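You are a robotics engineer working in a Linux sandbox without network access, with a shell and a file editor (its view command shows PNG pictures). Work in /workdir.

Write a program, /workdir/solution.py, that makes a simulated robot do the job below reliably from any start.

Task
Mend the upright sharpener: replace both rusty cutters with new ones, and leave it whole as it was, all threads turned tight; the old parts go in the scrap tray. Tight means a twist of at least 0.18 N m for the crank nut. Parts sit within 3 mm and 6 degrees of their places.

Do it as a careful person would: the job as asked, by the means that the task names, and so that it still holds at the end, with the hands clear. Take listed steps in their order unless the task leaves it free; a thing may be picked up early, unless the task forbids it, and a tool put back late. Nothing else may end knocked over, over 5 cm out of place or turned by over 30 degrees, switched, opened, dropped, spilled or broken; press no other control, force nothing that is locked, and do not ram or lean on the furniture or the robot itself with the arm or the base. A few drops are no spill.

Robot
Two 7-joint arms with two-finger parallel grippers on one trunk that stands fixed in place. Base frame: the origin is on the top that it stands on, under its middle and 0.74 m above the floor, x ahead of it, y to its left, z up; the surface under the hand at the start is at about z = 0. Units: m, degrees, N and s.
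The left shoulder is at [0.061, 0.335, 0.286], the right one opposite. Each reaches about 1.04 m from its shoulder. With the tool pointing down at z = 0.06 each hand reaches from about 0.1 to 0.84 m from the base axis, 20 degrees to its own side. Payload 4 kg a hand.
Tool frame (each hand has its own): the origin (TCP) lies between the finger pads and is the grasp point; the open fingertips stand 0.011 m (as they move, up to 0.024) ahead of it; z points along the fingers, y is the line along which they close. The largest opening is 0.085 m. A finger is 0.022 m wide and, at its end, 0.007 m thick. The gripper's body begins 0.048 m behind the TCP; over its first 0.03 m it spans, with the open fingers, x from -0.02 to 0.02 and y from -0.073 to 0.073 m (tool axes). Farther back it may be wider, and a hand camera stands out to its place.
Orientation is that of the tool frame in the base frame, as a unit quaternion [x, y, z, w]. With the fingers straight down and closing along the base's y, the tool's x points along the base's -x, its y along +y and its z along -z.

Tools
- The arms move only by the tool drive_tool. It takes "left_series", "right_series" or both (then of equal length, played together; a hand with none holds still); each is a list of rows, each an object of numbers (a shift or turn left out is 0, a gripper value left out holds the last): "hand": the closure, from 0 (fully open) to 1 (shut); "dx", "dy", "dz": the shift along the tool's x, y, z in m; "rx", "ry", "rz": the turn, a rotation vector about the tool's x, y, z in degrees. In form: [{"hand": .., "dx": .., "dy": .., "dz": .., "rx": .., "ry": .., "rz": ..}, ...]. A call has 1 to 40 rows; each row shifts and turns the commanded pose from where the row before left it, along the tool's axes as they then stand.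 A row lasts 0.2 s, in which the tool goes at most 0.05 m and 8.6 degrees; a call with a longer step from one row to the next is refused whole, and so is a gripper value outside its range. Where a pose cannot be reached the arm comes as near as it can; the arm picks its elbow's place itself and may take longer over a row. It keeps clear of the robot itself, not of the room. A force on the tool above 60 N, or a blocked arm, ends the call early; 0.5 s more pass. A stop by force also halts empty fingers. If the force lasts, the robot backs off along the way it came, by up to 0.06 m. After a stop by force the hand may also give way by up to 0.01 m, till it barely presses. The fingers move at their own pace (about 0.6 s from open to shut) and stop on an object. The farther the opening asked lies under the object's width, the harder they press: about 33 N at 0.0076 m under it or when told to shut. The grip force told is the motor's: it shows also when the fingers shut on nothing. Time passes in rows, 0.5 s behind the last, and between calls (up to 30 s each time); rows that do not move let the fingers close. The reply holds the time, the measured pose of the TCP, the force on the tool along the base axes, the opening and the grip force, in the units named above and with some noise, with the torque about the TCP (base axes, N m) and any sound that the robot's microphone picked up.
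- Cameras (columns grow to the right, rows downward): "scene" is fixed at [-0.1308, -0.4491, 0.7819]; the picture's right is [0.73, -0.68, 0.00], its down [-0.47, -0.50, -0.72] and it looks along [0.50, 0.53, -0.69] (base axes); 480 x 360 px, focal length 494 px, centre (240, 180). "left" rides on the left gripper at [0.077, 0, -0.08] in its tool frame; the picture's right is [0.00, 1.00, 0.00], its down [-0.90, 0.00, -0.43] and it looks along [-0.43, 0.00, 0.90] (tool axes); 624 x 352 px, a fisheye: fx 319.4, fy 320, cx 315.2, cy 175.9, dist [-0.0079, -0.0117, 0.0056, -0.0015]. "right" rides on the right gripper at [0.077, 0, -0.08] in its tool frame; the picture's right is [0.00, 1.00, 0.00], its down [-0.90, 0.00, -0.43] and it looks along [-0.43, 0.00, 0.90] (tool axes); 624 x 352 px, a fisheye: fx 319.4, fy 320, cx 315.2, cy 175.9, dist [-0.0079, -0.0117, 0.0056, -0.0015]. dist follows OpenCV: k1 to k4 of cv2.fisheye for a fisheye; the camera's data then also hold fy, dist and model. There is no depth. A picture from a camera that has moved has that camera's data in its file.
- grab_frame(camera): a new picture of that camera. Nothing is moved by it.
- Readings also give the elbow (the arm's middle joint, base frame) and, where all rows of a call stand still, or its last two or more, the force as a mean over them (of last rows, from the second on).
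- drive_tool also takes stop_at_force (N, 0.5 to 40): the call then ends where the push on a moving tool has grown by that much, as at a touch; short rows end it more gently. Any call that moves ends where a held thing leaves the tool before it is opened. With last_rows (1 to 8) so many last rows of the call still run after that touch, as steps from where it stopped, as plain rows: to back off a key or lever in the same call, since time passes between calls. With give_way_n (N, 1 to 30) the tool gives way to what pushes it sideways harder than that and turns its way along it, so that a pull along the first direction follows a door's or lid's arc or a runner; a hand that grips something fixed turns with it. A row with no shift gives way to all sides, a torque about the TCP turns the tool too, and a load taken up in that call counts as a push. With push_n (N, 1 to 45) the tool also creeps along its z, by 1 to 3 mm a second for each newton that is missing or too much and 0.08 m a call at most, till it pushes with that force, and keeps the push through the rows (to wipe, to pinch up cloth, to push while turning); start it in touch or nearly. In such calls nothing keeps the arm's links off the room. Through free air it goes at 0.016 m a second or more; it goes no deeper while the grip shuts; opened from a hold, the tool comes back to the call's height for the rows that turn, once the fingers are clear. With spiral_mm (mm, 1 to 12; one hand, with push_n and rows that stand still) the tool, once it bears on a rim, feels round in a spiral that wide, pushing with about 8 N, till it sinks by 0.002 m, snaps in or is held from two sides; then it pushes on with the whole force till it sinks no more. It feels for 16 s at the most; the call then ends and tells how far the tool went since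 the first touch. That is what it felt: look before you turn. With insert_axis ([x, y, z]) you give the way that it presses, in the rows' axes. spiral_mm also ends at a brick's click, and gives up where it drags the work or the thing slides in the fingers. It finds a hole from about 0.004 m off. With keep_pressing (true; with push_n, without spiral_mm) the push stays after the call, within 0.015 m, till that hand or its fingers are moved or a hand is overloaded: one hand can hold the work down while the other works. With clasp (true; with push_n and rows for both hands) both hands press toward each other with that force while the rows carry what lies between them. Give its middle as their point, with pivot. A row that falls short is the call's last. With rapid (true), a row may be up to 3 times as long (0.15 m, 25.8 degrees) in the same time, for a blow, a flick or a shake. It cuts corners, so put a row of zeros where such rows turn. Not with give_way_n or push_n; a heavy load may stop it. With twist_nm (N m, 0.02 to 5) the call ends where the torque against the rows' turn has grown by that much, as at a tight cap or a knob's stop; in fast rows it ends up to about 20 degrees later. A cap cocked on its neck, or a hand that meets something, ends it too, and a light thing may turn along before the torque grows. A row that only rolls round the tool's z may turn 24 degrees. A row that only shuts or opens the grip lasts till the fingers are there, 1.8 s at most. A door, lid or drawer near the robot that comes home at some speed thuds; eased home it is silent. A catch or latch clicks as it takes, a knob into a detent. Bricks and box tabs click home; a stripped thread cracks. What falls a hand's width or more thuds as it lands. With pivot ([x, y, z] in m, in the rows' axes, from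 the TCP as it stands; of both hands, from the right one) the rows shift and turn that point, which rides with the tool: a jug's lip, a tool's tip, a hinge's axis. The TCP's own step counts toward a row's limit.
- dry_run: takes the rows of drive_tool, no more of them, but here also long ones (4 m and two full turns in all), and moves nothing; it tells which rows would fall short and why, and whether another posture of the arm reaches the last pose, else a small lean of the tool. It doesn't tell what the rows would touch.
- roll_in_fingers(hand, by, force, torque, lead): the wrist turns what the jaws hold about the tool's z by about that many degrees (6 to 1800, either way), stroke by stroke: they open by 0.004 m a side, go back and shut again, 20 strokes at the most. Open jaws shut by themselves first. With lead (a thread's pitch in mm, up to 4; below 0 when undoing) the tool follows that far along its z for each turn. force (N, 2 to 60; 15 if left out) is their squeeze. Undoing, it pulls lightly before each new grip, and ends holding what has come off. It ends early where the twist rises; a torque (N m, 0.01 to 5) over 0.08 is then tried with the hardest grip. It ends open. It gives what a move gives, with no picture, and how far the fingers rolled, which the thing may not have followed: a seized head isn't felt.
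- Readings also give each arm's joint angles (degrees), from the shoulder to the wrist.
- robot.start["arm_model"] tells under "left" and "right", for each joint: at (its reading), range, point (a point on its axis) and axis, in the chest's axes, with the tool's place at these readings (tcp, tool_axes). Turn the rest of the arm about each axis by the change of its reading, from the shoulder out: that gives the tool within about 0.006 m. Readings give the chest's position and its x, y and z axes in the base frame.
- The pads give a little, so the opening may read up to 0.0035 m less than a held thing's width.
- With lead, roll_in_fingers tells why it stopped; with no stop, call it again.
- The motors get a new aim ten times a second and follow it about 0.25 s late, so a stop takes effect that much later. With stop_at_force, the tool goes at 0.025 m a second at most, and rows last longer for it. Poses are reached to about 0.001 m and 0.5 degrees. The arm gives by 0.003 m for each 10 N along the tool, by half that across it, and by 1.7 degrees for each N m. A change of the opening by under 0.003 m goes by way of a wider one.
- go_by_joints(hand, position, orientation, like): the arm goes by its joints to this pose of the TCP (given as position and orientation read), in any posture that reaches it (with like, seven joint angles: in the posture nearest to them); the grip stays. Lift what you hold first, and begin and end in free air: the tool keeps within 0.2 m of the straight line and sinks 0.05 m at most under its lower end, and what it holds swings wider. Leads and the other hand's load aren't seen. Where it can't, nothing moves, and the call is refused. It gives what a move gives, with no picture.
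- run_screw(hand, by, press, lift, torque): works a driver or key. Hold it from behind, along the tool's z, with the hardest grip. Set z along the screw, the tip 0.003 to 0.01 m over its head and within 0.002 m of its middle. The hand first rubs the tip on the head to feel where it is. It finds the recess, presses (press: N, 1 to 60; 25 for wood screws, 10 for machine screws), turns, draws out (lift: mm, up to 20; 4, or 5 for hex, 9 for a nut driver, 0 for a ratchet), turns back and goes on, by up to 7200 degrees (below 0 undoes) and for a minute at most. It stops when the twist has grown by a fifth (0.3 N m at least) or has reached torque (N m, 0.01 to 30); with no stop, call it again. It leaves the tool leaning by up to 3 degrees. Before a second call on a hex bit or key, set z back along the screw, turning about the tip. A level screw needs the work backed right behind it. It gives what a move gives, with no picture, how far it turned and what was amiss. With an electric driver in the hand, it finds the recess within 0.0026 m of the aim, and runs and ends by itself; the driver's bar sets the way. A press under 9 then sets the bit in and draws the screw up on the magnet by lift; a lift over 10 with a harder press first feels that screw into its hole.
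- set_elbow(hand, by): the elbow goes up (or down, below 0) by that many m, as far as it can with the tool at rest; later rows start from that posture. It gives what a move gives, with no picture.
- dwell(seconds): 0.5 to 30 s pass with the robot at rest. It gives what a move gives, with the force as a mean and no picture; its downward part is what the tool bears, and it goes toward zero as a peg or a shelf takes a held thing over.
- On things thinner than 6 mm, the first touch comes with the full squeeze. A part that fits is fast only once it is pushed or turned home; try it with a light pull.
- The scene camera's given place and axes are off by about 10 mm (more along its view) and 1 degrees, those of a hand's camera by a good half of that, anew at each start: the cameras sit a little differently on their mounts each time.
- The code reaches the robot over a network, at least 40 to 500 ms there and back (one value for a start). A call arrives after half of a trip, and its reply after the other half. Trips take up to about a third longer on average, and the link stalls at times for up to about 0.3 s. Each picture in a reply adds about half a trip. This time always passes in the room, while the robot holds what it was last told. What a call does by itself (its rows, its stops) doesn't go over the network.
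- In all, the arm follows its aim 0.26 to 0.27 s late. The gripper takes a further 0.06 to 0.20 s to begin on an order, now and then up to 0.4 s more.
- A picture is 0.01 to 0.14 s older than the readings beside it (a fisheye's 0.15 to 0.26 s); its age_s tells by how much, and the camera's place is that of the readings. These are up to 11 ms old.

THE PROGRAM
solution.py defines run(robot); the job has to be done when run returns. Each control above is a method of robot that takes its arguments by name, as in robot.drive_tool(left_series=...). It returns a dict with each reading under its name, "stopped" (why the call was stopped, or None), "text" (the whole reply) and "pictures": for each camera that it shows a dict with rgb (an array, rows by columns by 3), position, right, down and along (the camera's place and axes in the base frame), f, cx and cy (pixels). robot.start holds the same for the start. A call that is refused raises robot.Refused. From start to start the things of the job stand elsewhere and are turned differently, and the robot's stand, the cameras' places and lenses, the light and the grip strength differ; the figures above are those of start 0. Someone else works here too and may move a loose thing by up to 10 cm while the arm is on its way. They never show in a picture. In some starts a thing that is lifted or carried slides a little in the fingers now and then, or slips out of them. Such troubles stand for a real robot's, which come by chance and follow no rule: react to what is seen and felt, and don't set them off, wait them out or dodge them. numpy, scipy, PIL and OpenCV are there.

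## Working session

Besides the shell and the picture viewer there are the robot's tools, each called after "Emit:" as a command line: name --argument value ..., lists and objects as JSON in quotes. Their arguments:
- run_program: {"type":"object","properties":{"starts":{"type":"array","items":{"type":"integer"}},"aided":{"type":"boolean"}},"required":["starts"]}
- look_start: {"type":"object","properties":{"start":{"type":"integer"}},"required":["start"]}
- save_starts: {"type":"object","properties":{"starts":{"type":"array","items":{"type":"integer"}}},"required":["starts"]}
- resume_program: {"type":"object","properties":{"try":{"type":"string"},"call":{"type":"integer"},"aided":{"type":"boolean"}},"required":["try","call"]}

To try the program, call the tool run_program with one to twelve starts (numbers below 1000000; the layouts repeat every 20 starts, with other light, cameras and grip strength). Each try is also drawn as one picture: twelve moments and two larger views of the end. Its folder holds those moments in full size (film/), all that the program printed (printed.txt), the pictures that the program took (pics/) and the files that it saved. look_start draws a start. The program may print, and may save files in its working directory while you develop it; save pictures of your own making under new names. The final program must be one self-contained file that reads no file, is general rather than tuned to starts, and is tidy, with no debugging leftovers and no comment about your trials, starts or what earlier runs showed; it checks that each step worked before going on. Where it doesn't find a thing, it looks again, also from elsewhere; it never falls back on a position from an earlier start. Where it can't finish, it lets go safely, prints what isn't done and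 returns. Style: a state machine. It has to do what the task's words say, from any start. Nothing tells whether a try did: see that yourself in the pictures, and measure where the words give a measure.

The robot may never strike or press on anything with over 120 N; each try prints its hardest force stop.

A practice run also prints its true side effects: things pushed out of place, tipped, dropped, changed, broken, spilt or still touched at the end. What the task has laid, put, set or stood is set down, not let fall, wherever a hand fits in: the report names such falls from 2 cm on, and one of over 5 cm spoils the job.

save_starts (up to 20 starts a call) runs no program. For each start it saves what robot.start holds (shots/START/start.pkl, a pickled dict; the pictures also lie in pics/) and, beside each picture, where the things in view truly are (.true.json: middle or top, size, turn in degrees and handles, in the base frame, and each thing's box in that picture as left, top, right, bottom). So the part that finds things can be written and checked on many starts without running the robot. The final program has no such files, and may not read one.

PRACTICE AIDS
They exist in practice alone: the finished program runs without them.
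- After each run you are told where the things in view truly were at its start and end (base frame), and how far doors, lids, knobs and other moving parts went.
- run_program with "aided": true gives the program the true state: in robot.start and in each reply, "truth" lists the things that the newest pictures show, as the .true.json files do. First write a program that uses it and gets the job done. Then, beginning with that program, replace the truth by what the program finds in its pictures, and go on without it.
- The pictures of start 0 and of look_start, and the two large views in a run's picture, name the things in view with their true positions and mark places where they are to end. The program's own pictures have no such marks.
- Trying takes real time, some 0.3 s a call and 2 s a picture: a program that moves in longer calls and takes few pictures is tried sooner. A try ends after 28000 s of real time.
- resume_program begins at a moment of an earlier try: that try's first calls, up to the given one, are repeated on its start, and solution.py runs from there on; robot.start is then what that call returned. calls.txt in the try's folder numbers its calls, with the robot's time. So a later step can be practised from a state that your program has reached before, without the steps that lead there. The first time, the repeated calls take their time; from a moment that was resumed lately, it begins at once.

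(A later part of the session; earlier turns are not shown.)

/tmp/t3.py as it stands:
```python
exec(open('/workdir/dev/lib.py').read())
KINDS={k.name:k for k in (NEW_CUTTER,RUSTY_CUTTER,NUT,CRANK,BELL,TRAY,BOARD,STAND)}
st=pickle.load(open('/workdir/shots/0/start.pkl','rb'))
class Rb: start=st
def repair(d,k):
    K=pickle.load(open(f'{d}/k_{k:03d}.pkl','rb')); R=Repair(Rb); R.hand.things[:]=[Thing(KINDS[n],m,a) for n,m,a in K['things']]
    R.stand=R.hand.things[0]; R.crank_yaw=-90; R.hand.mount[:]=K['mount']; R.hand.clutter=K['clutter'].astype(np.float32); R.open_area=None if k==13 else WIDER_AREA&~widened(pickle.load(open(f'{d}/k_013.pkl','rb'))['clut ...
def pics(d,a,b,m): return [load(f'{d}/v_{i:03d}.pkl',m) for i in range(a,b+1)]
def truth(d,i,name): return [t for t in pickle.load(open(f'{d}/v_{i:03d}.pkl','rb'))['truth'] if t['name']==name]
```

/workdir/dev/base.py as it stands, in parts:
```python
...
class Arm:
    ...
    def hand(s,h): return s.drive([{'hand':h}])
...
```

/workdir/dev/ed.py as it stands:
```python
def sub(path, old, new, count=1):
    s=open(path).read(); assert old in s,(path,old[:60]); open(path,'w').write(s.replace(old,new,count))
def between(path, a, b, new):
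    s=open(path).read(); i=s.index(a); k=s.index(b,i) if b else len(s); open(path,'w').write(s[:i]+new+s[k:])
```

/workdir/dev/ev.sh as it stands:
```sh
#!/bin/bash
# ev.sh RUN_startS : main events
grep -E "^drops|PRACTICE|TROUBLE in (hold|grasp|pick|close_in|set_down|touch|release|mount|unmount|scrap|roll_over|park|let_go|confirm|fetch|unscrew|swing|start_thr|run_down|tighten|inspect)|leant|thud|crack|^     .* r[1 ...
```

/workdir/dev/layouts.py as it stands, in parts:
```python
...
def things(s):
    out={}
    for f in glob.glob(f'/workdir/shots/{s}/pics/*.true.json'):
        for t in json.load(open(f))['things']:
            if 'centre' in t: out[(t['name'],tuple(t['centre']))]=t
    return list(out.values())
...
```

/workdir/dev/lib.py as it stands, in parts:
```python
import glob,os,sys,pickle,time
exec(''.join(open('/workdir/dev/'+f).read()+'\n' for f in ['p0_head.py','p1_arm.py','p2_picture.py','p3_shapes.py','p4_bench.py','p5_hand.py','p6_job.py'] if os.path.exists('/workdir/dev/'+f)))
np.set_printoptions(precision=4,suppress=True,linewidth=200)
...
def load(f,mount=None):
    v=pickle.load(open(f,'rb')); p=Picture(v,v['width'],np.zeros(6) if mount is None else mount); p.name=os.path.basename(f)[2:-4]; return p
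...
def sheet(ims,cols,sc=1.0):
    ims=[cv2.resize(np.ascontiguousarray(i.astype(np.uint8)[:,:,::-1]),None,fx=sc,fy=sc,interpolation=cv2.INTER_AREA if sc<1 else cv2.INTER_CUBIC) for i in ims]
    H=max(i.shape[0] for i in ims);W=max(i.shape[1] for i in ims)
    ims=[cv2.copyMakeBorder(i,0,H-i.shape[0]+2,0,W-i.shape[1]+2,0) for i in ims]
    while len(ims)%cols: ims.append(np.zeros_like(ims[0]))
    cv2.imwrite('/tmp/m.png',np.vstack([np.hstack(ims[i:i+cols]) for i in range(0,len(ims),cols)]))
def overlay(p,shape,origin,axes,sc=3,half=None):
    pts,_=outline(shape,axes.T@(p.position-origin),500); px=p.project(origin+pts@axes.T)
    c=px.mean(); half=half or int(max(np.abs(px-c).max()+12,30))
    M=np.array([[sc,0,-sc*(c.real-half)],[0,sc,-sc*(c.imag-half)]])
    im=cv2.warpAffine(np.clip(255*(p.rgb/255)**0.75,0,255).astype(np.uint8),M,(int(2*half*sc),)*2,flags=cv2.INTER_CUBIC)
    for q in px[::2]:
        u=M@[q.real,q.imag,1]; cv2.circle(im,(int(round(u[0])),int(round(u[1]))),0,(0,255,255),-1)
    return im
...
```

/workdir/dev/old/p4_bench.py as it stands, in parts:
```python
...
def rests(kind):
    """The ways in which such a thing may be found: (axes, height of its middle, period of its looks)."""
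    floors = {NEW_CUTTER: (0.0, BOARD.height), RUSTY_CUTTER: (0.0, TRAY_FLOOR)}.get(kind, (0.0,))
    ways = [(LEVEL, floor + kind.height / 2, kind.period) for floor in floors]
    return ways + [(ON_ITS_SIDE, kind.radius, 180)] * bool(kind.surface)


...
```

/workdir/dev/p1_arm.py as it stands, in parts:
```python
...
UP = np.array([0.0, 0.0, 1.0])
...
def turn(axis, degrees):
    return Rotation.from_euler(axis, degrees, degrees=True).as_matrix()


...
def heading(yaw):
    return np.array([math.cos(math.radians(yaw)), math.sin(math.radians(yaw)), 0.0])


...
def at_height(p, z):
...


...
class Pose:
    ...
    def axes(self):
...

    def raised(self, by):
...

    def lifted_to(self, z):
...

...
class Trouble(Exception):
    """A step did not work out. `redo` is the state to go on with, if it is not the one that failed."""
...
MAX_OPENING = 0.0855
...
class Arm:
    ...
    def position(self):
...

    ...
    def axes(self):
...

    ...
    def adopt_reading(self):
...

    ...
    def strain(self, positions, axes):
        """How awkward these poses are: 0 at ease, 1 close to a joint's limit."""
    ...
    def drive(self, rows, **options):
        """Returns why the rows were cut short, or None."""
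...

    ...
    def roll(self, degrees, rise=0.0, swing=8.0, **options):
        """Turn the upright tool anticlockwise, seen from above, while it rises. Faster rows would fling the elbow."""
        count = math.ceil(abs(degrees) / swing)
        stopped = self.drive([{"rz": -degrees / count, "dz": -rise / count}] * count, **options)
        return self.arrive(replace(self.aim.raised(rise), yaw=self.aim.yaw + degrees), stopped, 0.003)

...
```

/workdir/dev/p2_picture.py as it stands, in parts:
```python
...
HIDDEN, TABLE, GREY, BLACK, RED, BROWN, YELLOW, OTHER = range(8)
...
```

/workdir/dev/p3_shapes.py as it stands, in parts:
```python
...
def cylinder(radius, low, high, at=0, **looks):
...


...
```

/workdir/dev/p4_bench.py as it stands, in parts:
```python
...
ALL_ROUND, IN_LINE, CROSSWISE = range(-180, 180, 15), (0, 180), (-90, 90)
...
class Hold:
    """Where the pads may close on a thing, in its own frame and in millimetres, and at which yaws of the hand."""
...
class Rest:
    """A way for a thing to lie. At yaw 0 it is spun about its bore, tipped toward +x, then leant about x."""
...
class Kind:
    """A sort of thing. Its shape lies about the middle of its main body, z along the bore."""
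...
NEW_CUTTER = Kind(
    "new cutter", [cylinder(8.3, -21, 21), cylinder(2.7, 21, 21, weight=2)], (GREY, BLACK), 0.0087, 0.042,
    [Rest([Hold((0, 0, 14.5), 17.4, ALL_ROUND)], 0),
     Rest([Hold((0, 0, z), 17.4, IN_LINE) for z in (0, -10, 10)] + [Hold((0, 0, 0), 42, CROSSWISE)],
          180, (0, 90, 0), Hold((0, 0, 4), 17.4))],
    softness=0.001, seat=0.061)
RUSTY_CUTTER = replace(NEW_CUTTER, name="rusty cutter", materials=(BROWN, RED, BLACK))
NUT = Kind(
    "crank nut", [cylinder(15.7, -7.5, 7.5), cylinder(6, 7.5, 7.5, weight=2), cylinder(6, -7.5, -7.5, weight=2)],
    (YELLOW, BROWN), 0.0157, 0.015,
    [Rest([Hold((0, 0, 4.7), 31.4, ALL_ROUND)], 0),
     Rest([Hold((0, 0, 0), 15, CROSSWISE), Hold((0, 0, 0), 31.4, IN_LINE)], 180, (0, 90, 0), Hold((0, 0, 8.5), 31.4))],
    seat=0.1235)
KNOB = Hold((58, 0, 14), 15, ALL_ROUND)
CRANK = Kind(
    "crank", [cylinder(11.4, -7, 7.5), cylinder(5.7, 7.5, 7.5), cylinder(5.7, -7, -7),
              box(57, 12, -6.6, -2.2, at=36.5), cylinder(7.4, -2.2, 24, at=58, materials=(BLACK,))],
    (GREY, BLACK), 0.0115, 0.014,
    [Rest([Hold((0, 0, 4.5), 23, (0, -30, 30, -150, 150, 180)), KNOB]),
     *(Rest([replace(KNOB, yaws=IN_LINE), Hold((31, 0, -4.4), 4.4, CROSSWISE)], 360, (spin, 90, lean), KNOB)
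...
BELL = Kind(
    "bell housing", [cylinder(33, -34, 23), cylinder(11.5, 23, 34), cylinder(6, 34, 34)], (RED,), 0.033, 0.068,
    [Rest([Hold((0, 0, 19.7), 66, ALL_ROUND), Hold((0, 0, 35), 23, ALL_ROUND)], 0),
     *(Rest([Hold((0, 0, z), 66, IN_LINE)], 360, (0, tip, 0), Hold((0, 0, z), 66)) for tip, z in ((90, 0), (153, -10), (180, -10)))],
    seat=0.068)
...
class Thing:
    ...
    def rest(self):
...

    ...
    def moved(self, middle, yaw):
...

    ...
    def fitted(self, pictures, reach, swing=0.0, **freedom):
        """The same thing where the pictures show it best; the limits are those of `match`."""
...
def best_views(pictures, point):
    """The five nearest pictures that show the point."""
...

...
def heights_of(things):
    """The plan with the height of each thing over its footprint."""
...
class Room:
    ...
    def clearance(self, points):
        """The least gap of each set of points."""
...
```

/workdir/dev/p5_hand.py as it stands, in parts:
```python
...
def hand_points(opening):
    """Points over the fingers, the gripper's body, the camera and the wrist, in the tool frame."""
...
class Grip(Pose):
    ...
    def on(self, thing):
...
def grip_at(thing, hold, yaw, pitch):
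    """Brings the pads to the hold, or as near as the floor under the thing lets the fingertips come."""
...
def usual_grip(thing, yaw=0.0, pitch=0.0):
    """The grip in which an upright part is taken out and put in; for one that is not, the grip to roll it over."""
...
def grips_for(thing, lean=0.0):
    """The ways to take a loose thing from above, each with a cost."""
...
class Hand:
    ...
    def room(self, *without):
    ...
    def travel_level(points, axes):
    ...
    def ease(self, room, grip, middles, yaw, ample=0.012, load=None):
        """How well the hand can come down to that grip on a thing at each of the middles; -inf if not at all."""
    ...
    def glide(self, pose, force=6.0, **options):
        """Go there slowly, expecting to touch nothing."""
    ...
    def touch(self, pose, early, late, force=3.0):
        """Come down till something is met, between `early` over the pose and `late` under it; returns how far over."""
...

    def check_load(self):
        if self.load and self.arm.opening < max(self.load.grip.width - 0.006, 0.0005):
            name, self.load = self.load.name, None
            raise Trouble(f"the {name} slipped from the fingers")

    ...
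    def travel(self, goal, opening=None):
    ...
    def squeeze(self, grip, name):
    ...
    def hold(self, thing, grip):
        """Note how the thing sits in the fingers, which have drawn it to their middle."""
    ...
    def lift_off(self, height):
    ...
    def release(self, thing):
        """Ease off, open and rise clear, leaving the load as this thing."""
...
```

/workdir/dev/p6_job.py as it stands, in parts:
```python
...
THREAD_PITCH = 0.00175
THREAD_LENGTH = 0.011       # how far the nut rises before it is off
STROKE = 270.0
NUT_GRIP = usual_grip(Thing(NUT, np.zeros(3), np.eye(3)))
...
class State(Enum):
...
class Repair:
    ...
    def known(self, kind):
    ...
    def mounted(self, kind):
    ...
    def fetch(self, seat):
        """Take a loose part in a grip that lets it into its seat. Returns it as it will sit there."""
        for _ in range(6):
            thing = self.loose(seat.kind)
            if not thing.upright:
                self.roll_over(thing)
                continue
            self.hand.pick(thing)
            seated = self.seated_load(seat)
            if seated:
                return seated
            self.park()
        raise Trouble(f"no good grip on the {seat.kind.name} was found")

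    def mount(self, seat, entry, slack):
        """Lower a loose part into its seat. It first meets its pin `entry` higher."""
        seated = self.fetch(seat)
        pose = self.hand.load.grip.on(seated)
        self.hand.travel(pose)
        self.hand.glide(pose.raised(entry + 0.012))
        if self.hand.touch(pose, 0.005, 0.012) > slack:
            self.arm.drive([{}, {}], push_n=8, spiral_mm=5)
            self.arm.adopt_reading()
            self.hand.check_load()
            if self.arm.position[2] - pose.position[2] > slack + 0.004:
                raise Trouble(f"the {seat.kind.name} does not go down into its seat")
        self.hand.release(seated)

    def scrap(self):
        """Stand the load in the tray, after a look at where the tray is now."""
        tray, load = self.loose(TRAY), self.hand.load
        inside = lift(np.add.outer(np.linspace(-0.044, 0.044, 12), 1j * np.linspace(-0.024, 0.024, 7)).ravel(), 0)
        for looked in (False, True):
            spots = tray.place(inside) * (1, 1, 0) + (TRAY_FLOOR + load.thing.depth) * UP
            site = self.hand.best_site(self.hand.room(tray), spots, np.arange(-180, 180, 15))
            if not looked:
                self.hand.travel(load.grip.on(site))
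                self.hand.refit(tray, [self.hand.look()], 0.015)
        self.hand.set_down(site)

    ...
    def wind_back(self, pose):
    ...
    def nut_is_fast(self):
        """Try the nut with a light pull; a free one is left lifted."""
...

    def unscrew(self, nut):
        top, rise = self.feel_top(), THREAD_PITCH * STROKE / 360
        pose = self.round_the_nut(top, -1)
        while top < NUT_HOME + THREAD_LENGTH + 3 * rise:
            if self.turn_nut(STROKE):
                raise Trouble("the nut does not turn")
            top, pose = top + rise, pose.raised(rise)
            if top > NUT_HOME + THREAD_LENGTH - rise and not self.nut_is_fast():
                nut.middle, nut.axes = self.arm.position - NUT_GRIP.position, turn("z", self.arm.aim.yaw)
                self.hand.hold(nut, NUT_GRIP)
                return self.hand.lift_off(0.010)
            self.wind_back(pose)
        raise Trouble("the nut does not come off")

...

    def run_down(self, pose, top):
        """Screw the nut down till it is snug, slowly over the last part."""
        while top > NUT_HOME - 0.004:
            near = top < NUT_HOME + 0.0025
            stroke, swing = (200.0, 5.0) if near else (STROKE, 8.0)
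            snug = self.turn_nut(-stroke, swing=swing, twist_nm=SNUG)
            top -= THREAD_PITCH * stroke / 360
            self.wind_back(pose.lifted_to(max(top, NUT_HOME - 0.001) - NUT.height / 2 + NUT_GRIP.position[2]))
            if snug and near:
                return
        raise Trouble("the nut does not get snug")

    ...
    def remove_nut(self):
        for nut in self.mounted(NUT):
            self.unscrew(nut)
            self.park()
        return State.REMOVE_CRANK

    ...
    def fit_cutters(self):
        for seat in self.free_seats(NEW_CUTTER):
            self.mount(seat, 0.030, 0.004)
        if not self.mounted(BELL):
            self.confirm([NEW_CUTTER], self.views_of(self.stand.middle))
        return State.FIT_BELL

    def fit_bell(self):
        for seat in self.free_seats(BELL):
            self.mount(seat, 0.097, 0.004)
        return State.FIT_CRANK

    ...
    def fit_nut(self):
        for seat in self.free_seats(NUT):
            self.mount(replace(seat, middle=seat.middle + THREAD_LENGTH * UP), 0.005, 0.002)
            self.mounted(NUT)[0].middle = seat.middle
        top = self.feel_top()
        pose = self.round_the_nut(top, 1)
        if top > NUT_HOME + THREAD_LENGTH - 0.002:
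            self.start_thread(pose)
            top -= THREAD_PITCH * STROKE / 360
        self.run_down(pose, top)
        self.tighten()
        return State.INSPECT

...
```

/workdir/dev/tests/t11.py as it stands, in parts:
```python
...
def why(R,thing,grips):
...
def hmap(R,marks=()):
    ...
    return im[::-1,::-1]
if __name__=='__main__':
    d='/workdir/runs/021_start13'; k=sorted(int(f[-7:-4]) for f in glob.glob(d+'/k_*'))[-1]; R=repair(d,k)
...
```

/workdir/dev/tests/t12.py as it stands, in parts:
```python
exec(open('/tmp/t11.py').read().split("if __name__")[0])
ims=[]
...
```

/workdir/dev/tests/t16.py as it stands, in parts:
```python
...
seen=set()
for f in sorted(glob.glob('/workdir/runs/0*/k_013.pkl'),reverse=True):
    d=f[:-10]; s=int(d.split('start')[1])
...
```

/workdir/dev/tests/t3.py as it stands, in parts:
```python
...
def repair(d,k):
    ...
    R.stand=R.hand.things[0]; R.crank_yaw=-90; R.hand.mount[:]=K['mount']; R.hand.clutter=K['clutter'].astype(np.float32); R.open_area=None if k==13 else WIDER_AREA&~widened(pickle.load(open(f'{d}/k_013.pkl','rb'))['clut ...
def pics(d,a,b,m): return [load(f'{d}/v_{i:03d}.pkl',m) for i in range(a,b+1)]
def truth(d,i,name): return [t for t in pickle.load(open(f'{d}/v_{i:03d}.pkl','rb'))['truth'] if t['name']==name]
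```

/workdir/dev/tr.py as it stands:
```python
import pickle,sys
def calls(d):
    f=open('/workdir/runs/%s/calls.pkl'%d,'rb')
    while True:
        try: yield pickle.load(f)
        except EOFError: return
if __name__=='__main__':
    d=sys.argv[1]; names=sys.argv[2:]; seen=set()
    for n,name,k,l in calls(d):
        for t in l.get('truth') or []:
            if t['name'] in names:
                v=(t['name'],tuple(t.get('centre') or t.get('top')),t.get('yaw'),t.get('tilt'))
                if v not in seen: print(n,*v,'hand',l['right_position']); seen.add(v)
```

View /tmp/m.png

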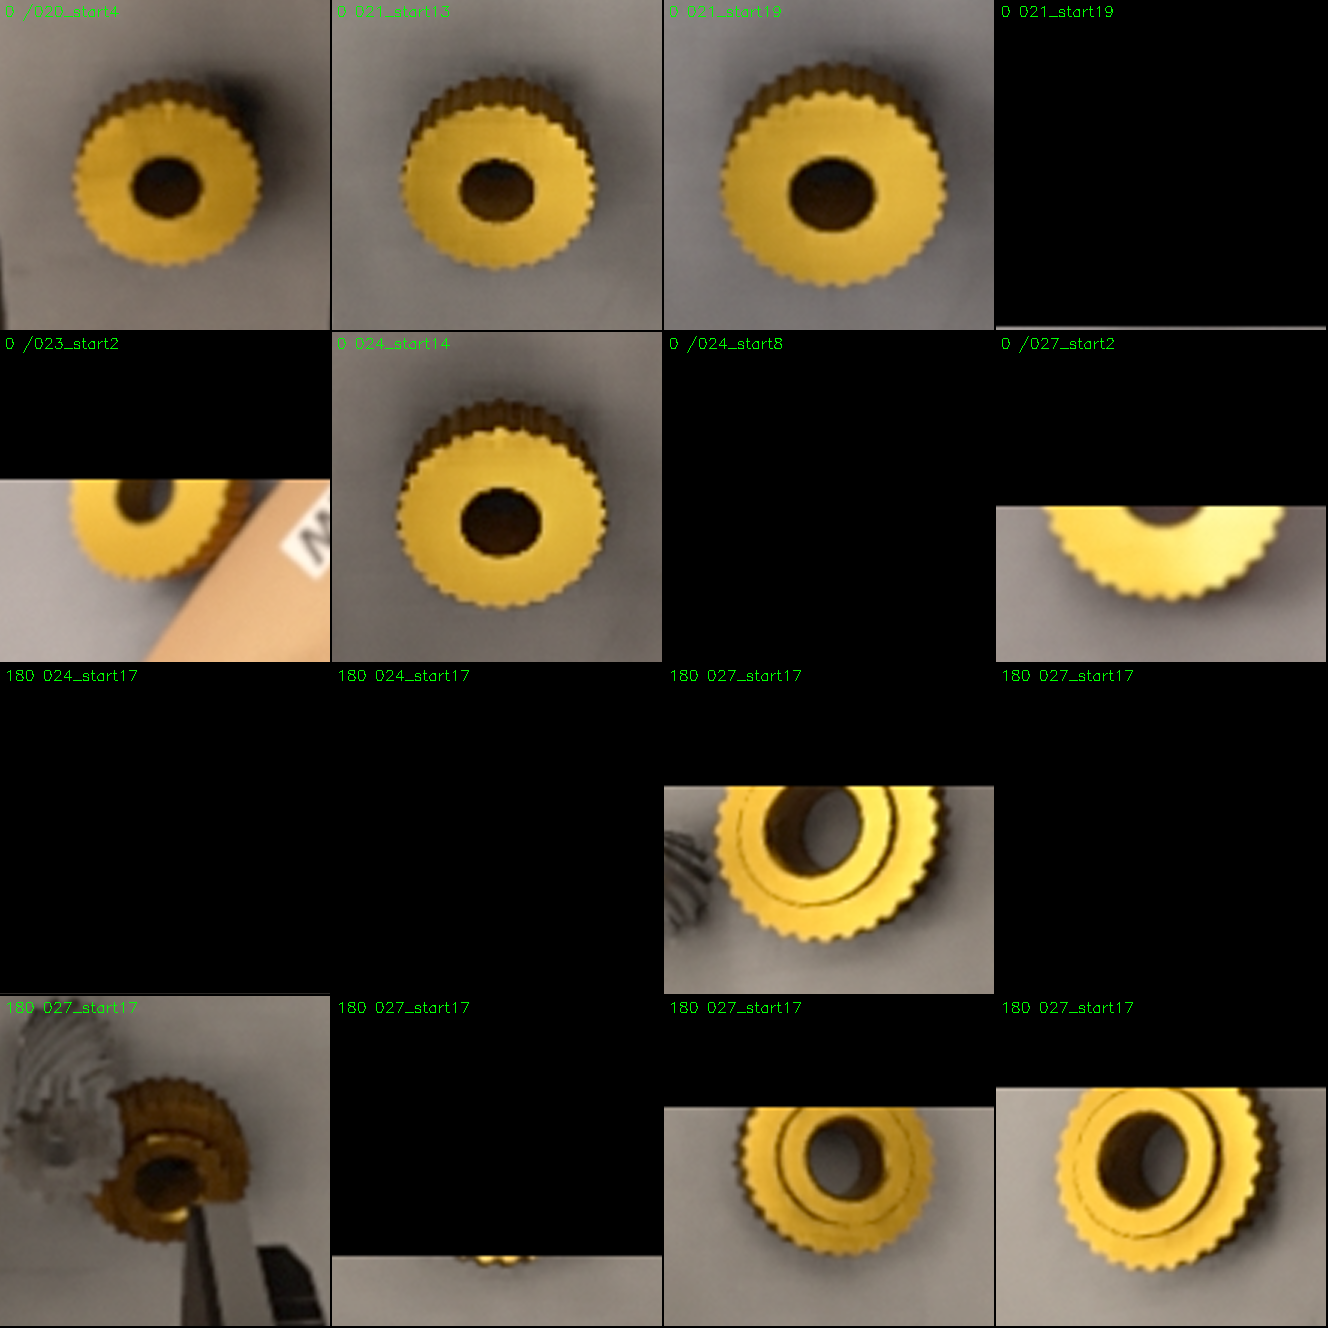

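```bash
cd /workdir/dev; ./ev.sh 027_start9; python3 tr.py 027_start9 crank | tail -3; ls ../runs/027_start9/k_*; cat > /tmp/t19.py <<'E'
exec(open('/tmp/t11.py').read().split("if __name__")[0])
d='/workdir/runs/027_start9'; k=sorted(int(f[-7:-4]) for f in glob.glob(d+'/k_*'))[-1]; R=repair(d,k)
c=R.known(CRANK)[0]; print(c.middle,c.yaw,CRANK.rests.index(c.rest)); why(R,c,grips_for(c)[::2]+[(usual_grip(c),0)])
P=best_views(pics(d,k-17,k,R.hand.mount),c.middle)
ims=[hmap(R),hmap(repair(d,13))]+[p.rgb for p in P[:2]]
d='/workdir/runs/027_start17'; m=repair(d,13).hand.mount
for i in (95,96):
    p=load(f'{d}/v_{i:03d}.pkl',m); ims.append(overlay(p,[cylinder(15.7,-7.5,5),cylinder(10,5,7.5),cylinder(6,7.5,7.5)],np.array([0.3739,0.0348,0.0075]),np.eye(3),sc=4,half=44))
sheet(ims,2)
E
python3 /tmp/t19.py
```

```text
drops at carries {np.int64(1), np.int64(5)}
 new cutter [0.1747 0.0035 0.0114] y87 r1 0.46
> set_down crank nut [0.276 0.072 0.0075] y-90
> unmount crank [ 0.2799 -0.0695 0.109 ] y-90
! TROUBLE in unmount the crank slipped from the fingers
 new cutter [0.175 0.0033 0.0114] y88 r1 0.53 
 crank [ 0.3498 -0.2098 0.0114] y26 r1 0.35
 new cutter [0.1747 0.0032 0.0114] y88 r1 0.48 
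 crank [ 0.3495 -0.2091 0.0114] y26 r1 0.40
> unmount bell housing [ 0.2799 -0.0695 0.068 ] y-90
> set_down bell housing [0.372 0.144 0.034] y-90
PRACTICE DROP bell housing row 4 of 7
 #168 [487] 7r [0.3712, 0.1438, 0.2109] y-90.0 p0.3 F [-0.3, 0.1, -0.3] Tz -0.03 w 0.0777 heard: thud
! TROUBLE in set_down the bell housing slipped from the fingers
 new cutter [0.1748 0.0033 0.0114] y87 r1 0.48 
 crank [ 0.3498 -0.2097 0.0114] y26 r1 0.35 
 new cutter [0.1757 0.0038 0.0114] y87 r1 0.57 
 crank [ 0.3498 -0.2097 0.0114] y26 r1 0.35 
> unmount rusty cutter [ 0.2799 -0.087 0.061 ] y-90
> set_down rusty cutter [ 0.2411 -0.2771 0.025 ] y15
> unmount rusty cutter [ 0.2799 -0.052 0.061 ] y-90
> set_down rusty cutter [ 0.2411 -0.3558 0.025 ] y180
> pick new cutter [ 0.1797 -0.0968 0.021 ] y0
! TROUBLE in pick the new cutter slipped from the fingers
 new cutter [0.1755 0.0036 0.0114] y85 r1 0.50 
 crank [ 0.35 -0.21 0.0114] y26 r1 0.39 
 new cutter [0.1747 0.0041 0.0114] y88 r1 0.56 
 crank [ 0.35 -0.2101 0.0114] y26 r1 0.41 
> pick new cutter [ 0.1803 -0.0983 0.021 ] y0
> roll_over new cutter [0.1747 0.0041 0.0114] y88 L
 slant -1 -0.1
 slant 1 0.3
> set_down new cutter [ 0.312 -0.468 0.0108] y-135 L
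PRACTICE DROP new cutter row 15 of 22
 #371 [880] 22r [0.3107, -0.4682, 0.1728] y-135.0 p-0.1 F [0.7, 0.1, 0.7] Tz 0.02 w 0.029 heard: thud, thud
! TROUBLE in set_down the new cutter slipped from the fingers
 crank [ 0.35 -0.2097 0.0114] y26 r1 0.34 
 new cutter [ 0.3508 -0.5529 0.0083] y43 r1 0.34
 crank [ 0.35 -0.2097 0.0114] y26 r1 0.34 
 new cutter [ 0.3533 -0.5473 0.0083] y48 r1 0.58
> roll_over new cutter [ 0.3533 -0.5473 0.0083] y48 L
 slant -1 -0.1
 slant 1 0.17
> set_down new cutter [ 0.42 -0.504 0.0083] y-105 L
> roll_over new cutter [ 0.421 -0.5046 0.0083] y-108 L
 slant -1 0.37
 slant 1 -0.09
> set_down new cutter [ 0.168 -0.036 0.021] y-120
> pick new cutter [ 0.168 -0.036 0.021] y-120
> pick bell housing [0.3594 0.1183 0.034 ] y0
> roll_over crank [ 0.35 -0.2097 0.0114] y26 L
! TROUBLE in roll_over the hand has no way to the crank
 crank [ 0.3498 -0.2097 0.0114] y26 r1 0.39 
> roll_over crank [ 0.3498 -0.2097 0.0114] y26 L
! TROUBLE in roll_over the hand has no way to the crank
 crank [ 0.35 -0.21 0.0114] y26 r1 0.36 
> roll_over crank [ 0.35 -0.21 0.0114] y26 L
! TROUBLE in roll_over the hand has no way to the crank
101 crank (0.28, -0.098, 0.117) -89.0 5 hand [0.2797, -0.0692, 0.1275]
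102 crank (0.291, -0.187, 0.04) 88.0 158 hand [0.2801, -0.0698, 0.1623]
103 crank (0.345, -0.182, 0.01) 116.0 90 hand [0.28, -0.0698, 0.1621]
../runs/027_start9/k_013.pkl
../runs/027_start9/k_027.pkl
../runs/027_start9/k_032.pkl
../runs/027_start9/k_045.pkl
../runs/027_start9/k_050.pkl
../runs/027_start9/k_074.pkl
../runs/027_start9/k_079.pkl
../runs/027_start9/k_096.pkl
../runs/027_start9/k_100.pkl
../runs/027_start9/k_128.pkl
../runs/027_start9/k_141.pkl
[ 0.35   -0.21    0.0114] 26.499999999999996 1
y   0 p   0 z0.026 strain 1.47 1.47 gap 0.0 at tool [ 0. 28. 14.] base [ 0.324 -0.127  0.012]
y   0 p -22 z0.029 strain 1.76 1.17 gap 0.0 at tool [-20.  73. -44.] base [ 0.301 -0.088  0.077]
y   0 p  22 z0.029 strain 1.54 1.52 gap 0.0 at tool [-11. -64. -32.] base [ 0.39  -0.197  0.054]
y 180 p   0 z0.026 strain 0.00 0.00 gap 0.0 at tool [  0. -28.  14.] base [ 0.324 -0.127  0.012]
y 180 p -22 z0.029 strain 0.00 0.00 gap 0.0 at tool [ 11.  64. -32.] base [ 0.39  -0.197  0.054]
y 180 p  22 z0.029 strain 1.76 0.90 gap 0.0 at tool [ -7. -73. -44.] base [ 0.279 -0.099  0.067]
y -90 p   0 z0.026 strain 0.19 0.00 gap 0.0 at tool [-11.  59. -31.] base [ 0.39  -0.168  0.057]
y -90 p -22 z0.029 strain 0.00 0.00 gap 0.0 at tool [-20.  73. -44.] base [ 0.396 -0.149  0.077]
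y -90 p  22 z0.029 strain 1.04 0.54 gap 0.0 at tool [-11.  45. -20.] base [ 0.383 -0.185  0.043]
y  90 p   0 z0.026 strain 0.19 0.00 gap 0.0 at tool [ 11. -59. -31.] base [ 0.39  -0.168  0.057]
y  90 p -22 z0.029 strain 0.00 0.00 gap 0.0 at tool [ 11. -45. -20.] base [ 0.383 -0.185  0.043]
y  90 p  22 z0.029 strain 1.04 0.58 gap 0.0 at tool [ 20. -73. -44.] base [ 0.396 -0.149  0.077]
y   0 p  55 z0.025 strain 1.56 1.93 gap 0.0 at tool [-11. -41.  -9.] base [ 0.378 -0.177  0.021]
```

View /tmp/m.png

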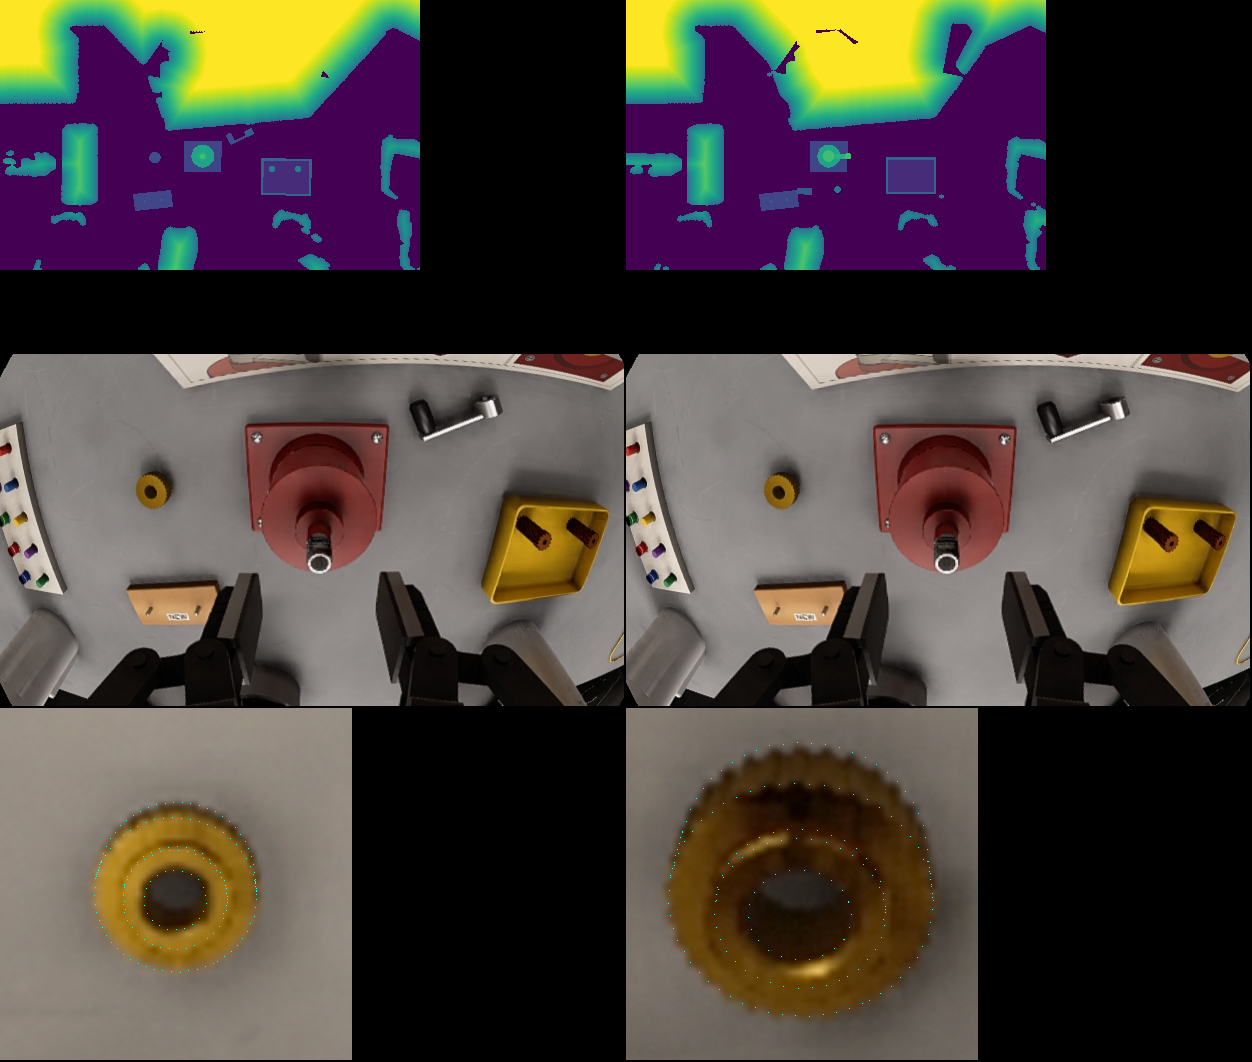

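```bash
cd /workdir/dev; python3 - <<'E'
exec(open('/workdir/dev/ed.py').read())
between('p4_bench.py','NUT = Kind(','KNOB = ','''NUT = Kind(
    "crank nut", [cylinder(15.7, -5, 7.5), cylinder(6, 7.5, 7.5, weight=2), cylinder(10, -7.5, -5), cylinder(7, -7.5, -7.5)],
    (YELLOW, BROWN), 0.0157, 0.015,
    [Rest([Hold((0, 0, 4.7), 31.4, ALL_ROUND)], 0),
     Rest([Hold((0, 0, 1), 31.4, IN_LINE), Hold((0, 0, 0), 15, CROSSWISE)], 360, (0, 90, 0), Hold((0, 0, 8.5), 31.4)),
     Rest([Hold((0, 0, -2), 31.4, ALL_ROUND)], 0, (0, 180, 0), Hold((-2, 0, 0), 31.4))],
    seat=0.1235)
''')
sub('p1_arm.py','count = math.ceil(abs(degrees) / swing)','count = max(1, math.ceil(abs(degrees) / swing))')
between('p6_job.py','    def mount(self','    def scrap(self','''    def mount(self, seat, entry, slack=0.004, proud=0.0):
        """Lower a loose part till it stands `proud` over its seat. It first meets its pin `entry` higher."""
        seated = self.fetch(seat)
        pose = self.hand.load.grip.on(seated).raised(proud)
        self.hand.travel(pose)
        self.hand.glide(pose.raised(entry + 0.012))
        height = self.hand.touch(pose, 0.005, 0.014)
        for feeling in ({}, {"spiral_mm": 5}):
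            if height > slack:
                self.hand.press(**feeling)
                height = self.arm.position[2] - pose.position[2]
        if height > slack + 0.004:
            raise Trouble(f"the {seat.kind.name} does not go down into its seat")
        self.hand.release(seated)

''')
sub('p5_hand.py','''    def check_load(self):''','''    def press(self, **options):
        self.arm.drive([{}, {}], push_n=8, **options)
        self.arm.adopt_reading()
        self.check_load()

    def check_load(self):''')
s=open('p6_job.py').read().replace('self.mount(seat, 0.030, 0.004)','self.mount(seat, entry=0.030)').replace('self.mount(seat, 0.097, 0.004)','self.mount(seat, entry=0.097)'); open('p6_job.py','w').write(s)
sub('p6_job.py','''                nut.middle, nut.axes = self.arm.position - NUT_GRIP.position, turn("z", self.arm.aim.yaw)
                self.hand.hold(nut, NUT_GRIP)
                return self.hand.lift_off(0.010)
''','''                return self.lift_nut(NUT.rests[0])
''')
sub('p6_job.py','''    def unscrew(self, nut):''','''    def lift_nut(self, rest):
        """Take the free nut, which the fingers hold that way up, off the spindle."""
        nut, = self.mounted(NUT)
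        nut.middle, nut.axes = self.arm.position - NUT_GRIP.position, turn("z", self.arm.aim.yaw) @ rest.axes
        self.hand.hold(nut, NUT_GRIP)
        self.hand.lift_off(0.010)

    def unscrew(self):''')
sub('p6_job.py','''        for nut in self.mounted(NUT):
            self.unscrew(nut)''','''        if self.mounted(NUT):
            self.unscrew()''')
sub('p6_job.py','''            self.mount(replace(seat, middle=seat.middle + THREAD_LENGTH * UP), 0.005, 0.002)
            self.mounted(NUT)[0].middle = seat.middle
''','''            self.mount(seat, entry=0.005, slack=0.002, proud=THREAD_LENGTH)
''')
sub('p6_job.py','''            top -= THREAD_PITCH * STROKE / 360
        self.run_down''','''            top -= THREAD_PITCH * STROKE / 360
        else:
            self.check_thread(pose)
        self.run_down''')
sub('p6_job.py','''    def run_down(self''','''    def check_thread(self, pose):
        """A nut that sits low must be on the thread; upside down it only slides over it."""
        self.hand.squeeze(NUT_GRIP, NUT.name)
        if not self.nut_is_fast():
            self.lift_nut(NUT.rests[-1])
            raise Trouble("the nut slides over the thread and has to be turned over", State.FIT_CRANK)
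        self.wind_back(pose)

    def run_down(self''')
sub('p6_job.py','for _ in range(6):\n            thing = self.loose','for _ in range(8):\n            thing = self.loose')
E
cat > /tmp/t20.py <<'E'
exec(open('/tmp/t3.py').read())
# nut: upright vs upside down
for f in sorted(glob.glob('/workdir/runs/02[0-7]*/k_*.pkl')):
    d=f[:-10]; k=int(f[-7:-4])
    if k<20 or not os.path.exists(f'{d}/v_{k:03d}.pkl'): continue
    K=pickle.load(open(f,'rb')); N=[m for n,m,a in K['things'] if n=='crank nut' and m[2]<0.03]
    if not N: continue
    P=pics(d,k-12,k,K['mount']); T=[t for i in range(k-12,k+1) for t in (pickle.load(open(f'{d}/v_{i:03d}.pkl','rb'))['truth'] or []) if t['name']=='crank nut']
    V=best_views(P,N[0]); sc=[Thing(NUT,at_height(N[0],Thing(NUT,np.zeros(3),r.axes).depth),r.axes).fitted(V,0.004).score for r in (NUT.rests[0],NUT.rests[2])]
    print(d[-11:],k,T[-1]['tilt'] if T else '?','%.2f %.2f'%tuple(sc),'dist %.2f'%np.linalg.norm(V[0].position-N[0]),'' if not T or (sc[0]>sc[1])==(T[-1]['tilt']<90) else 'WRONG')
E
python3 /tmp/t20.py 2>&1 | tail -70 | column -c 160
```

```text
bash: column: command not found
```

```bash
cd /workdir/dev; python3 /tmp/t20.py 2>&1 | tail -90 | paste - - - | cut -c1-170
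```

```text
021_start11 26 0 0.71 0.36 dist 0.27 	021_start11 39 0 0.69 0.36 dist 0.27 	021_start11 58 0 0.70 0.37 dist 0.27 
021_start11 71 0 0.71 0.36 dist 0.27 	021_start11 84 0 0.66 0.35 dist 0.27 	021_start11 107 0 0.69 0.36 dist 0.27 
021_start11 123 0 0.69 0.36 dist 0.27 	021_start13 53 0 0.70 0.35 dist 0.29 	021_start18 27 0 0.63 0.32 dist 0.34 
021_start18 61 0 0.63 0.33 dist 0.34 	021_start18 76 0 0.57 0.29 dist 0.34 	021_start19 28 0 0.70 0.33 dist 0.27 
021_start19 48 0 0.72 0.34 dist 0.27 	021_start19 63 0 0.70 0.34 dist 0.27 	021_start19 84 0 0.72 0.34 dist 0.27 
021_start19 99 0 0.69 0.34 dist 0.27 	021_start19 114 0 0.71 0.34 dist 0.27 	021_start19 127 0 0.72 0.34 dist 0.27 
023_start14 29 0 0.80 0.38 dist 0.15 	023_start14 39 0 0.70 0.38 dist 0.35 	023_start14 49 0 0.73 0.39 dist 0.34 
023_start14 59 0 0.69 0.40 dist 0.35 	023_start14 69 0 0.70 0.37 dist 0.35 	023_start17 40 0 0.21 0.11 dist 0.33 
023_start17 50 0 0.64 0.31 dist 0.21 	023_start17 55 0 0.61 0.32 dist 0.27 	023_start17 63 0 0.61 0.32 dist 0.27 
/023_start2 28 0 0.41 0.20 dist 0.26 	/023_start2 47 0 0.48 0.23 dist 0.26 	/023_start2 48 0 0.50 0.24 dist 0.23 
/023_start2 85 0 0.56 0.28 dist 0.24 	/023_start2 90 0 0.59 0.30 dist 0.24 	/023_start8 43 0 0.49 0.24 dist 0.15 
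/023_start8 48 0 0.68 0.35 dist 0.26 	/023_start8 56 0 0.68 0.35 dist 0.26 	/023_start8 64 0 0.61 0.32 dist 0.34 
/023_start8 69 0 0.67 0.35 dist 0.25 	024_start14 28 0 0.76 0.36 dist 0.28 	024_start14 33 0 0.76 0.36 dist 0.25 
024_start14 53 0 0.74 0.38 dist 0.28 	024_start14 58 0 0.75 0.38 dist 0.28 	024_start14 95 0 0.73 0.36 dist 0.28 
024_start17 26 180 0.56 0.43 dist 0.33 WRONG	024_start17 31 180 0.61 0.55 dist 0.26 WRONG	024_start17 62 180 0.55 0.43 dist 0.33 WRONG
/024_start8 36 0 0.61 0.33 dist 0.29 	/024_start8 41 0 0.66 0.38 dist 0.29 	/024_start8 57 0 0.64 0.35 dist 0.30 
/024_start8 87 0 0.60 0.32 dist 0.29 	/024_start8 90 0 0.61 0.35 dist 0.29 	/024_start8 108 0 0.66 0.36 dist 0.29 
/024_start8 113 0 0.62 0.35 dist 0.29 	/024_start8 128 0 0.66 0.37 dist 0.29 	/024_start8 143 0 0.60 0.32 dist 0.29 
/024_start8 148 0 0.62 0.36 dist 0.29 	/024_start9 27 0 0.72 0.37 dist 0.28 	/024_start9 42 0 0.69 0.35 dist 0.28 
027_start17 26 180 0.56 0.43 dist 0.30 WRONG	027_start17 31 180 0.62 0.55 dist 0.26 WRONG	027_start17 72 180 0.47 0.39 dist 0.31 WRONG
027_start17 77 180 0.54 0.53 dist 0.25 WRONG	/027_start2 34 0 0.49 0.25 dist 0.29 	/027_start2 39 0 0.49 0.25 dist 0.29 
/027_start2 60 0 0.55 0.27 dist 0.29 	/027_start2 65 0 0.58 0.30 dist 0.26 	/027_start8 27 0 0.61 0.33 dist 0.29 
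/027_start8 32 0 0.62 0.34 dist 0.28 	/027_start8 53 0 0.64 0.36 dist 0.29 	/027_start8 58 0 0.65 0.36 dist 0.29 
/027_start8 98 0 0.61 0.32 dist 0.34 	/027_start8 103 0 0.78 0.37 dist 0.25 	/027_start9 27 0 0.70 0.36 dist 0.28 
/027_start9 32 0 0.70 0.36 dist 0.28 	/027_start9 45 0 0.67 0.34 dist 0.28 	/027_start9 50 0 0.69 0.34 dist 0.25 
/027_start9 74 0 0.71 0.36 dist 0.28 	/027_start9 79 0 0.64 0.33 dist 0.28 	/027_start9 96 0 0.67 0.34 dist 0.28 
/027_start9 100 0 0.71 0.37 dist 0.28 	/027_start9 128 0 0.73 0.37 dist 0.28 	/027_start9 141 0 0.71 0.37 dist 0.28 
```

```bash
cd /workdir/dev; sed -i 's/cylinder(10, -7.5, -5), cylinder(7, -7.5, -7.5)\],/cylinder(10, -7.5, -5, weight=0.5),\n                  cylinder(7, -7.5, -7.5, weight=1.5)],/' p4_bench.py; python3 /tmp/t20.py 2>&1 | grep -E " 180 |027_start(2|9)" | paste - - - | cut -c1-170
cat > /tmp/t21.py <<'E'
exec(open('/tmp/t11.py').read().split("if __name__")[0])
import collections
def layouts():
    seen=set()
    for f in sorted(glob.glob('/workdir/runs/0*/k_013.pkl'),reverse=True):
        d=f[:-10]; s=int(d.split('start')[1])%20
        if s not in seen: seen.add(s); yield s,repair(d,13)
def fallen(R,rng,kind,rest):
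    H=np.maximum(R.hand.clutter,heights_of(R.hand.things))
    while True:
        t=Thing(kind,np.zeros(3),rest.axes); m=R.stand.middle+rng.uniform(0.06,0.2)*heading(rng.uniform(0,360))+t.depth*UP
        t=t.moved(m,rng.uniform(-180,180))
        if not (H[heights_of([t])>0]>0).any(): return t
if __name__=='__main__':
    rng=np.random.default_rng(0); C=collections.defaultdict(list); bad=[]
    for s,R in layouts():
        R.hand.things[:]=[t for t in R.hand.things if t.kind not in (NUT,CRANK)]
        rooms=[R.hand.room()]; c=R.hand.clutter; R.hand.clutter=np.where(c>0,np.maximum(0.7*(c-0.03),0.01),0).astype(np.float32); rooms.append(R.hand.room()); R.hand.clutter=c
        for kind in (NEW_CUTTER,NUT,CRANK,BELL):
            for i,rest in enumerate(kind.rests):
                for _ in range(6):
                    t=fallen(R,rng,kind,rest); G=grips_for(t)
                    ok=[any(np.isfinite(R.hand.ease(room,g,t.middle,t.yaw)[0]) for g,_ in G) for room in rooms]; C[kind.name,i].append(ok)
                    if not ok[1]: bad.append((s,kind.name,i,t.middle,t.yaw))
    for k,v in C.items(): print(k,np.mean(v,axis=0))
    pickle.dump(bad,open('/tmp/bad.pkl','wb'))
E
time python3 /tmp/t21.py
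```

```text
024_start17 26 180 0.56 0.48 dist 0.33 WRONG	024_start17 31 180 0.61 0.64 dist 0.26 	024_start17 62 180 0.55 0.47 dist 0.33 WRONG
027_start17 26 180 0.56 0.49 dist 0.30 WRONG	027_start17 31 180 0.62 0.64 dist 0.26 	027_start17 72 180 0.48 0.44 dist 0.31 WRONG
027_start17 77 180 0.53 0.61 dist 0.25 	/027_start2 34 0 0.49 0.30 dist 0.29 	/027_start2 39 0 0.49 0.29 dist 0.29 
/027_start2 60 0 0.55 0.33 dist 0.29 	/027_start2 65 0 0.58 0.35 dist 0.26 	/027_start9 27 0 0.70 0.44 dist 0.28 
/027_start9 32 0 0.70 0.44 dist 0.28 	/027_start9 45 0 0.68 0.41 dist 0.28 	/027_start9 50 0 0.69 0.41 dist 0.25 
/027_start9 74 0 0.72 0.43 dist 0.28 	/027_start9 79 0 0.64 0.39 dist 0.28 	/027_start9 96 0 0.68 0.42 dist 0.28 
/027_start9 100 0 0.71 0.45 dist 0.28 	/027_start9 128 0 0.74 0.45 dist 0.28 	/027_start9 141 0 0.72 0.44 dist 0.28 
('new cutter', 0) [0.9583 0.9917]
('new cutter', 1) [0.8583 0.9   ]
('crank nut', 0) [0.9   0.975]
('crank nut', 1) [0.7917 0.8833]
('crank nut', 2) [0.925  0.9667]
('crank', 0) [0.975  0.9833]
('crank', 1) [0.8833 0.9083]
('crank', 2) [0.8333 0.9333]
('crank', 3) [0.6333 0.675 ]
('bell housing', 0) [1. 1.]
('bell housing', 1) [0.7917 0.825 ]
('bell housing', 2) [0.8167 0.875 ]
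('bell housing', 3) [0.8583 0.9083]
real	1m43.494s
user	1m29.162s
sys	0m14.406s
```

```bash
cd /workdir/dev; cat > /tmp/t22.py <<'E'
exec(open('/tmp/t21.py').read().split("if __name__")[0])
bad=pickle.load(open('/tmp/bad.pkl','rb')); print(len(bad))
EXTRA={('crank',3):[Hold((0,0,0),23,(0,180)),Hold((0,0,0),23,(-120,-60,60,120)),Hold((31,0,-4.4),12,CROSSWISE)],
 ('crank',1):[Hold((0,0,0),23,IN_LINE),Hold((0,0,0),14.5,CROSSWISE),Hold((58,0,8.7),30.6,CROSSWISE),Hold((20,0,-4.4),4.4,CROSSWISE),Hold((42,0,-4.4),4.4,CROSSWISE)],
 ('bell housing',1):[Hold((0,0,29),23,IN_LINE),Hold((0,0,-20),66,IN_LINE),Hold((0,0,12),66,IN_LINE)],
 ('bell housing',2):[Hold((0,0,-20),66,ALL_ROUND)],('bell housing',3):[Hold((0,0,-20),66,ALL_ROUND)]}
EXTRA['crank',2]=EXTRA['crank',1]
def ok(R,room,t,pitches=(0,-22,22),slack=.017,dev=(0,),lim=1,extra=False):
    for hold in t.rest.holds+(EXTRA.get((t.kind.name,t.kind.rests.index(t.rest)),[]) if extra else []):
        for yaw,p,dv in itertools.product(hold.yaws,pitches,dev if len(hold.yaws)<5 else (0,)):
            g=grip_at(t,hold,yaw+dv,p); pts=hand_points(min(g.width+slack,MAX_OPENING)); pose=g.on(t)
            over=pose.lifted_to(R.hand.travel_level(pts,pose.axes))
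            if max(R.arm.strain(pose.position,pose.axes),R.arm.strain(over.position,over.axes))<lim and room.clearance(pose.position+pts@pose.axes.T)>.002: return True
    return False
res=collections.defaultdict(list); ims=[]
for s,R in layouts():
    B=[b for b in bad if b[0]==s]
    R.hand.things[:]=[t for t in R.hand.things if t.kind not in (NUT,CRANK)]
    c=R.hand.clutter; R.hand.clutter=np.where(c>0,np.maximum(0.7*(c-0.03),0.01),0).astype(np.float32); room=R.hand.room(); left=[]
    for _,n,i,m,y in B:
        t=Thing(KINDS[n],m,KINDS[n].rests[i].axes).moved(m,y); P=(0,-22,22,-40,40)
        r=[ok(R,room,t,pitches=P),ok(R,room,t,slack=.009),ok(R,room,t,dev=(0,-20,20)),ok(R,room,t,lim=1.25),ok(R,room,t,extra=True),ok(R,room,t,P,extra=True),ok(R,room,t,P,.009,extra=True),ok(R,room,t,P,dev=(0,-20,20),extra=True),ok(R,room,t,P,.009,(0,-20,20),1.25,True)]
        res[n,i].append(r)
        if not r[-2]: left.append(t)
    if left: R.hand.things+=left; ims.append(hmap(R,[t.middle for t in left])[60:240,100:320])
print('pitch slack dev strain extra | p+e p+s+e p+d+e all')
for k,v in res.items(): print(k,len(v),np.sum(v,axis=0))
print(np.sum(sum(res.values(),[]),axis=0)); sheet(ims,4,1.5)
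E
time python3 /tmp/t22.py
```

```text
Traceback (most recent call last):
  File "/tmp/t22.py", line 1, in <module>
    exec(open('/tmp/t21.py').read().split("if __name__")[0])
    ~~~~^^^^^^^^^^^^^^^^^^^^^^^^^^^^^^^^^^^^^^^^^^^^^^^^^^^^
  File "<string>", line 1
    exec(open('/tmp/t11.py').read().split("
                                          ^
SyntaxError: unterminated string literal (detected at line 1)

real	0m0.050s
user	0m0.036s
sys	0m0.008s
```

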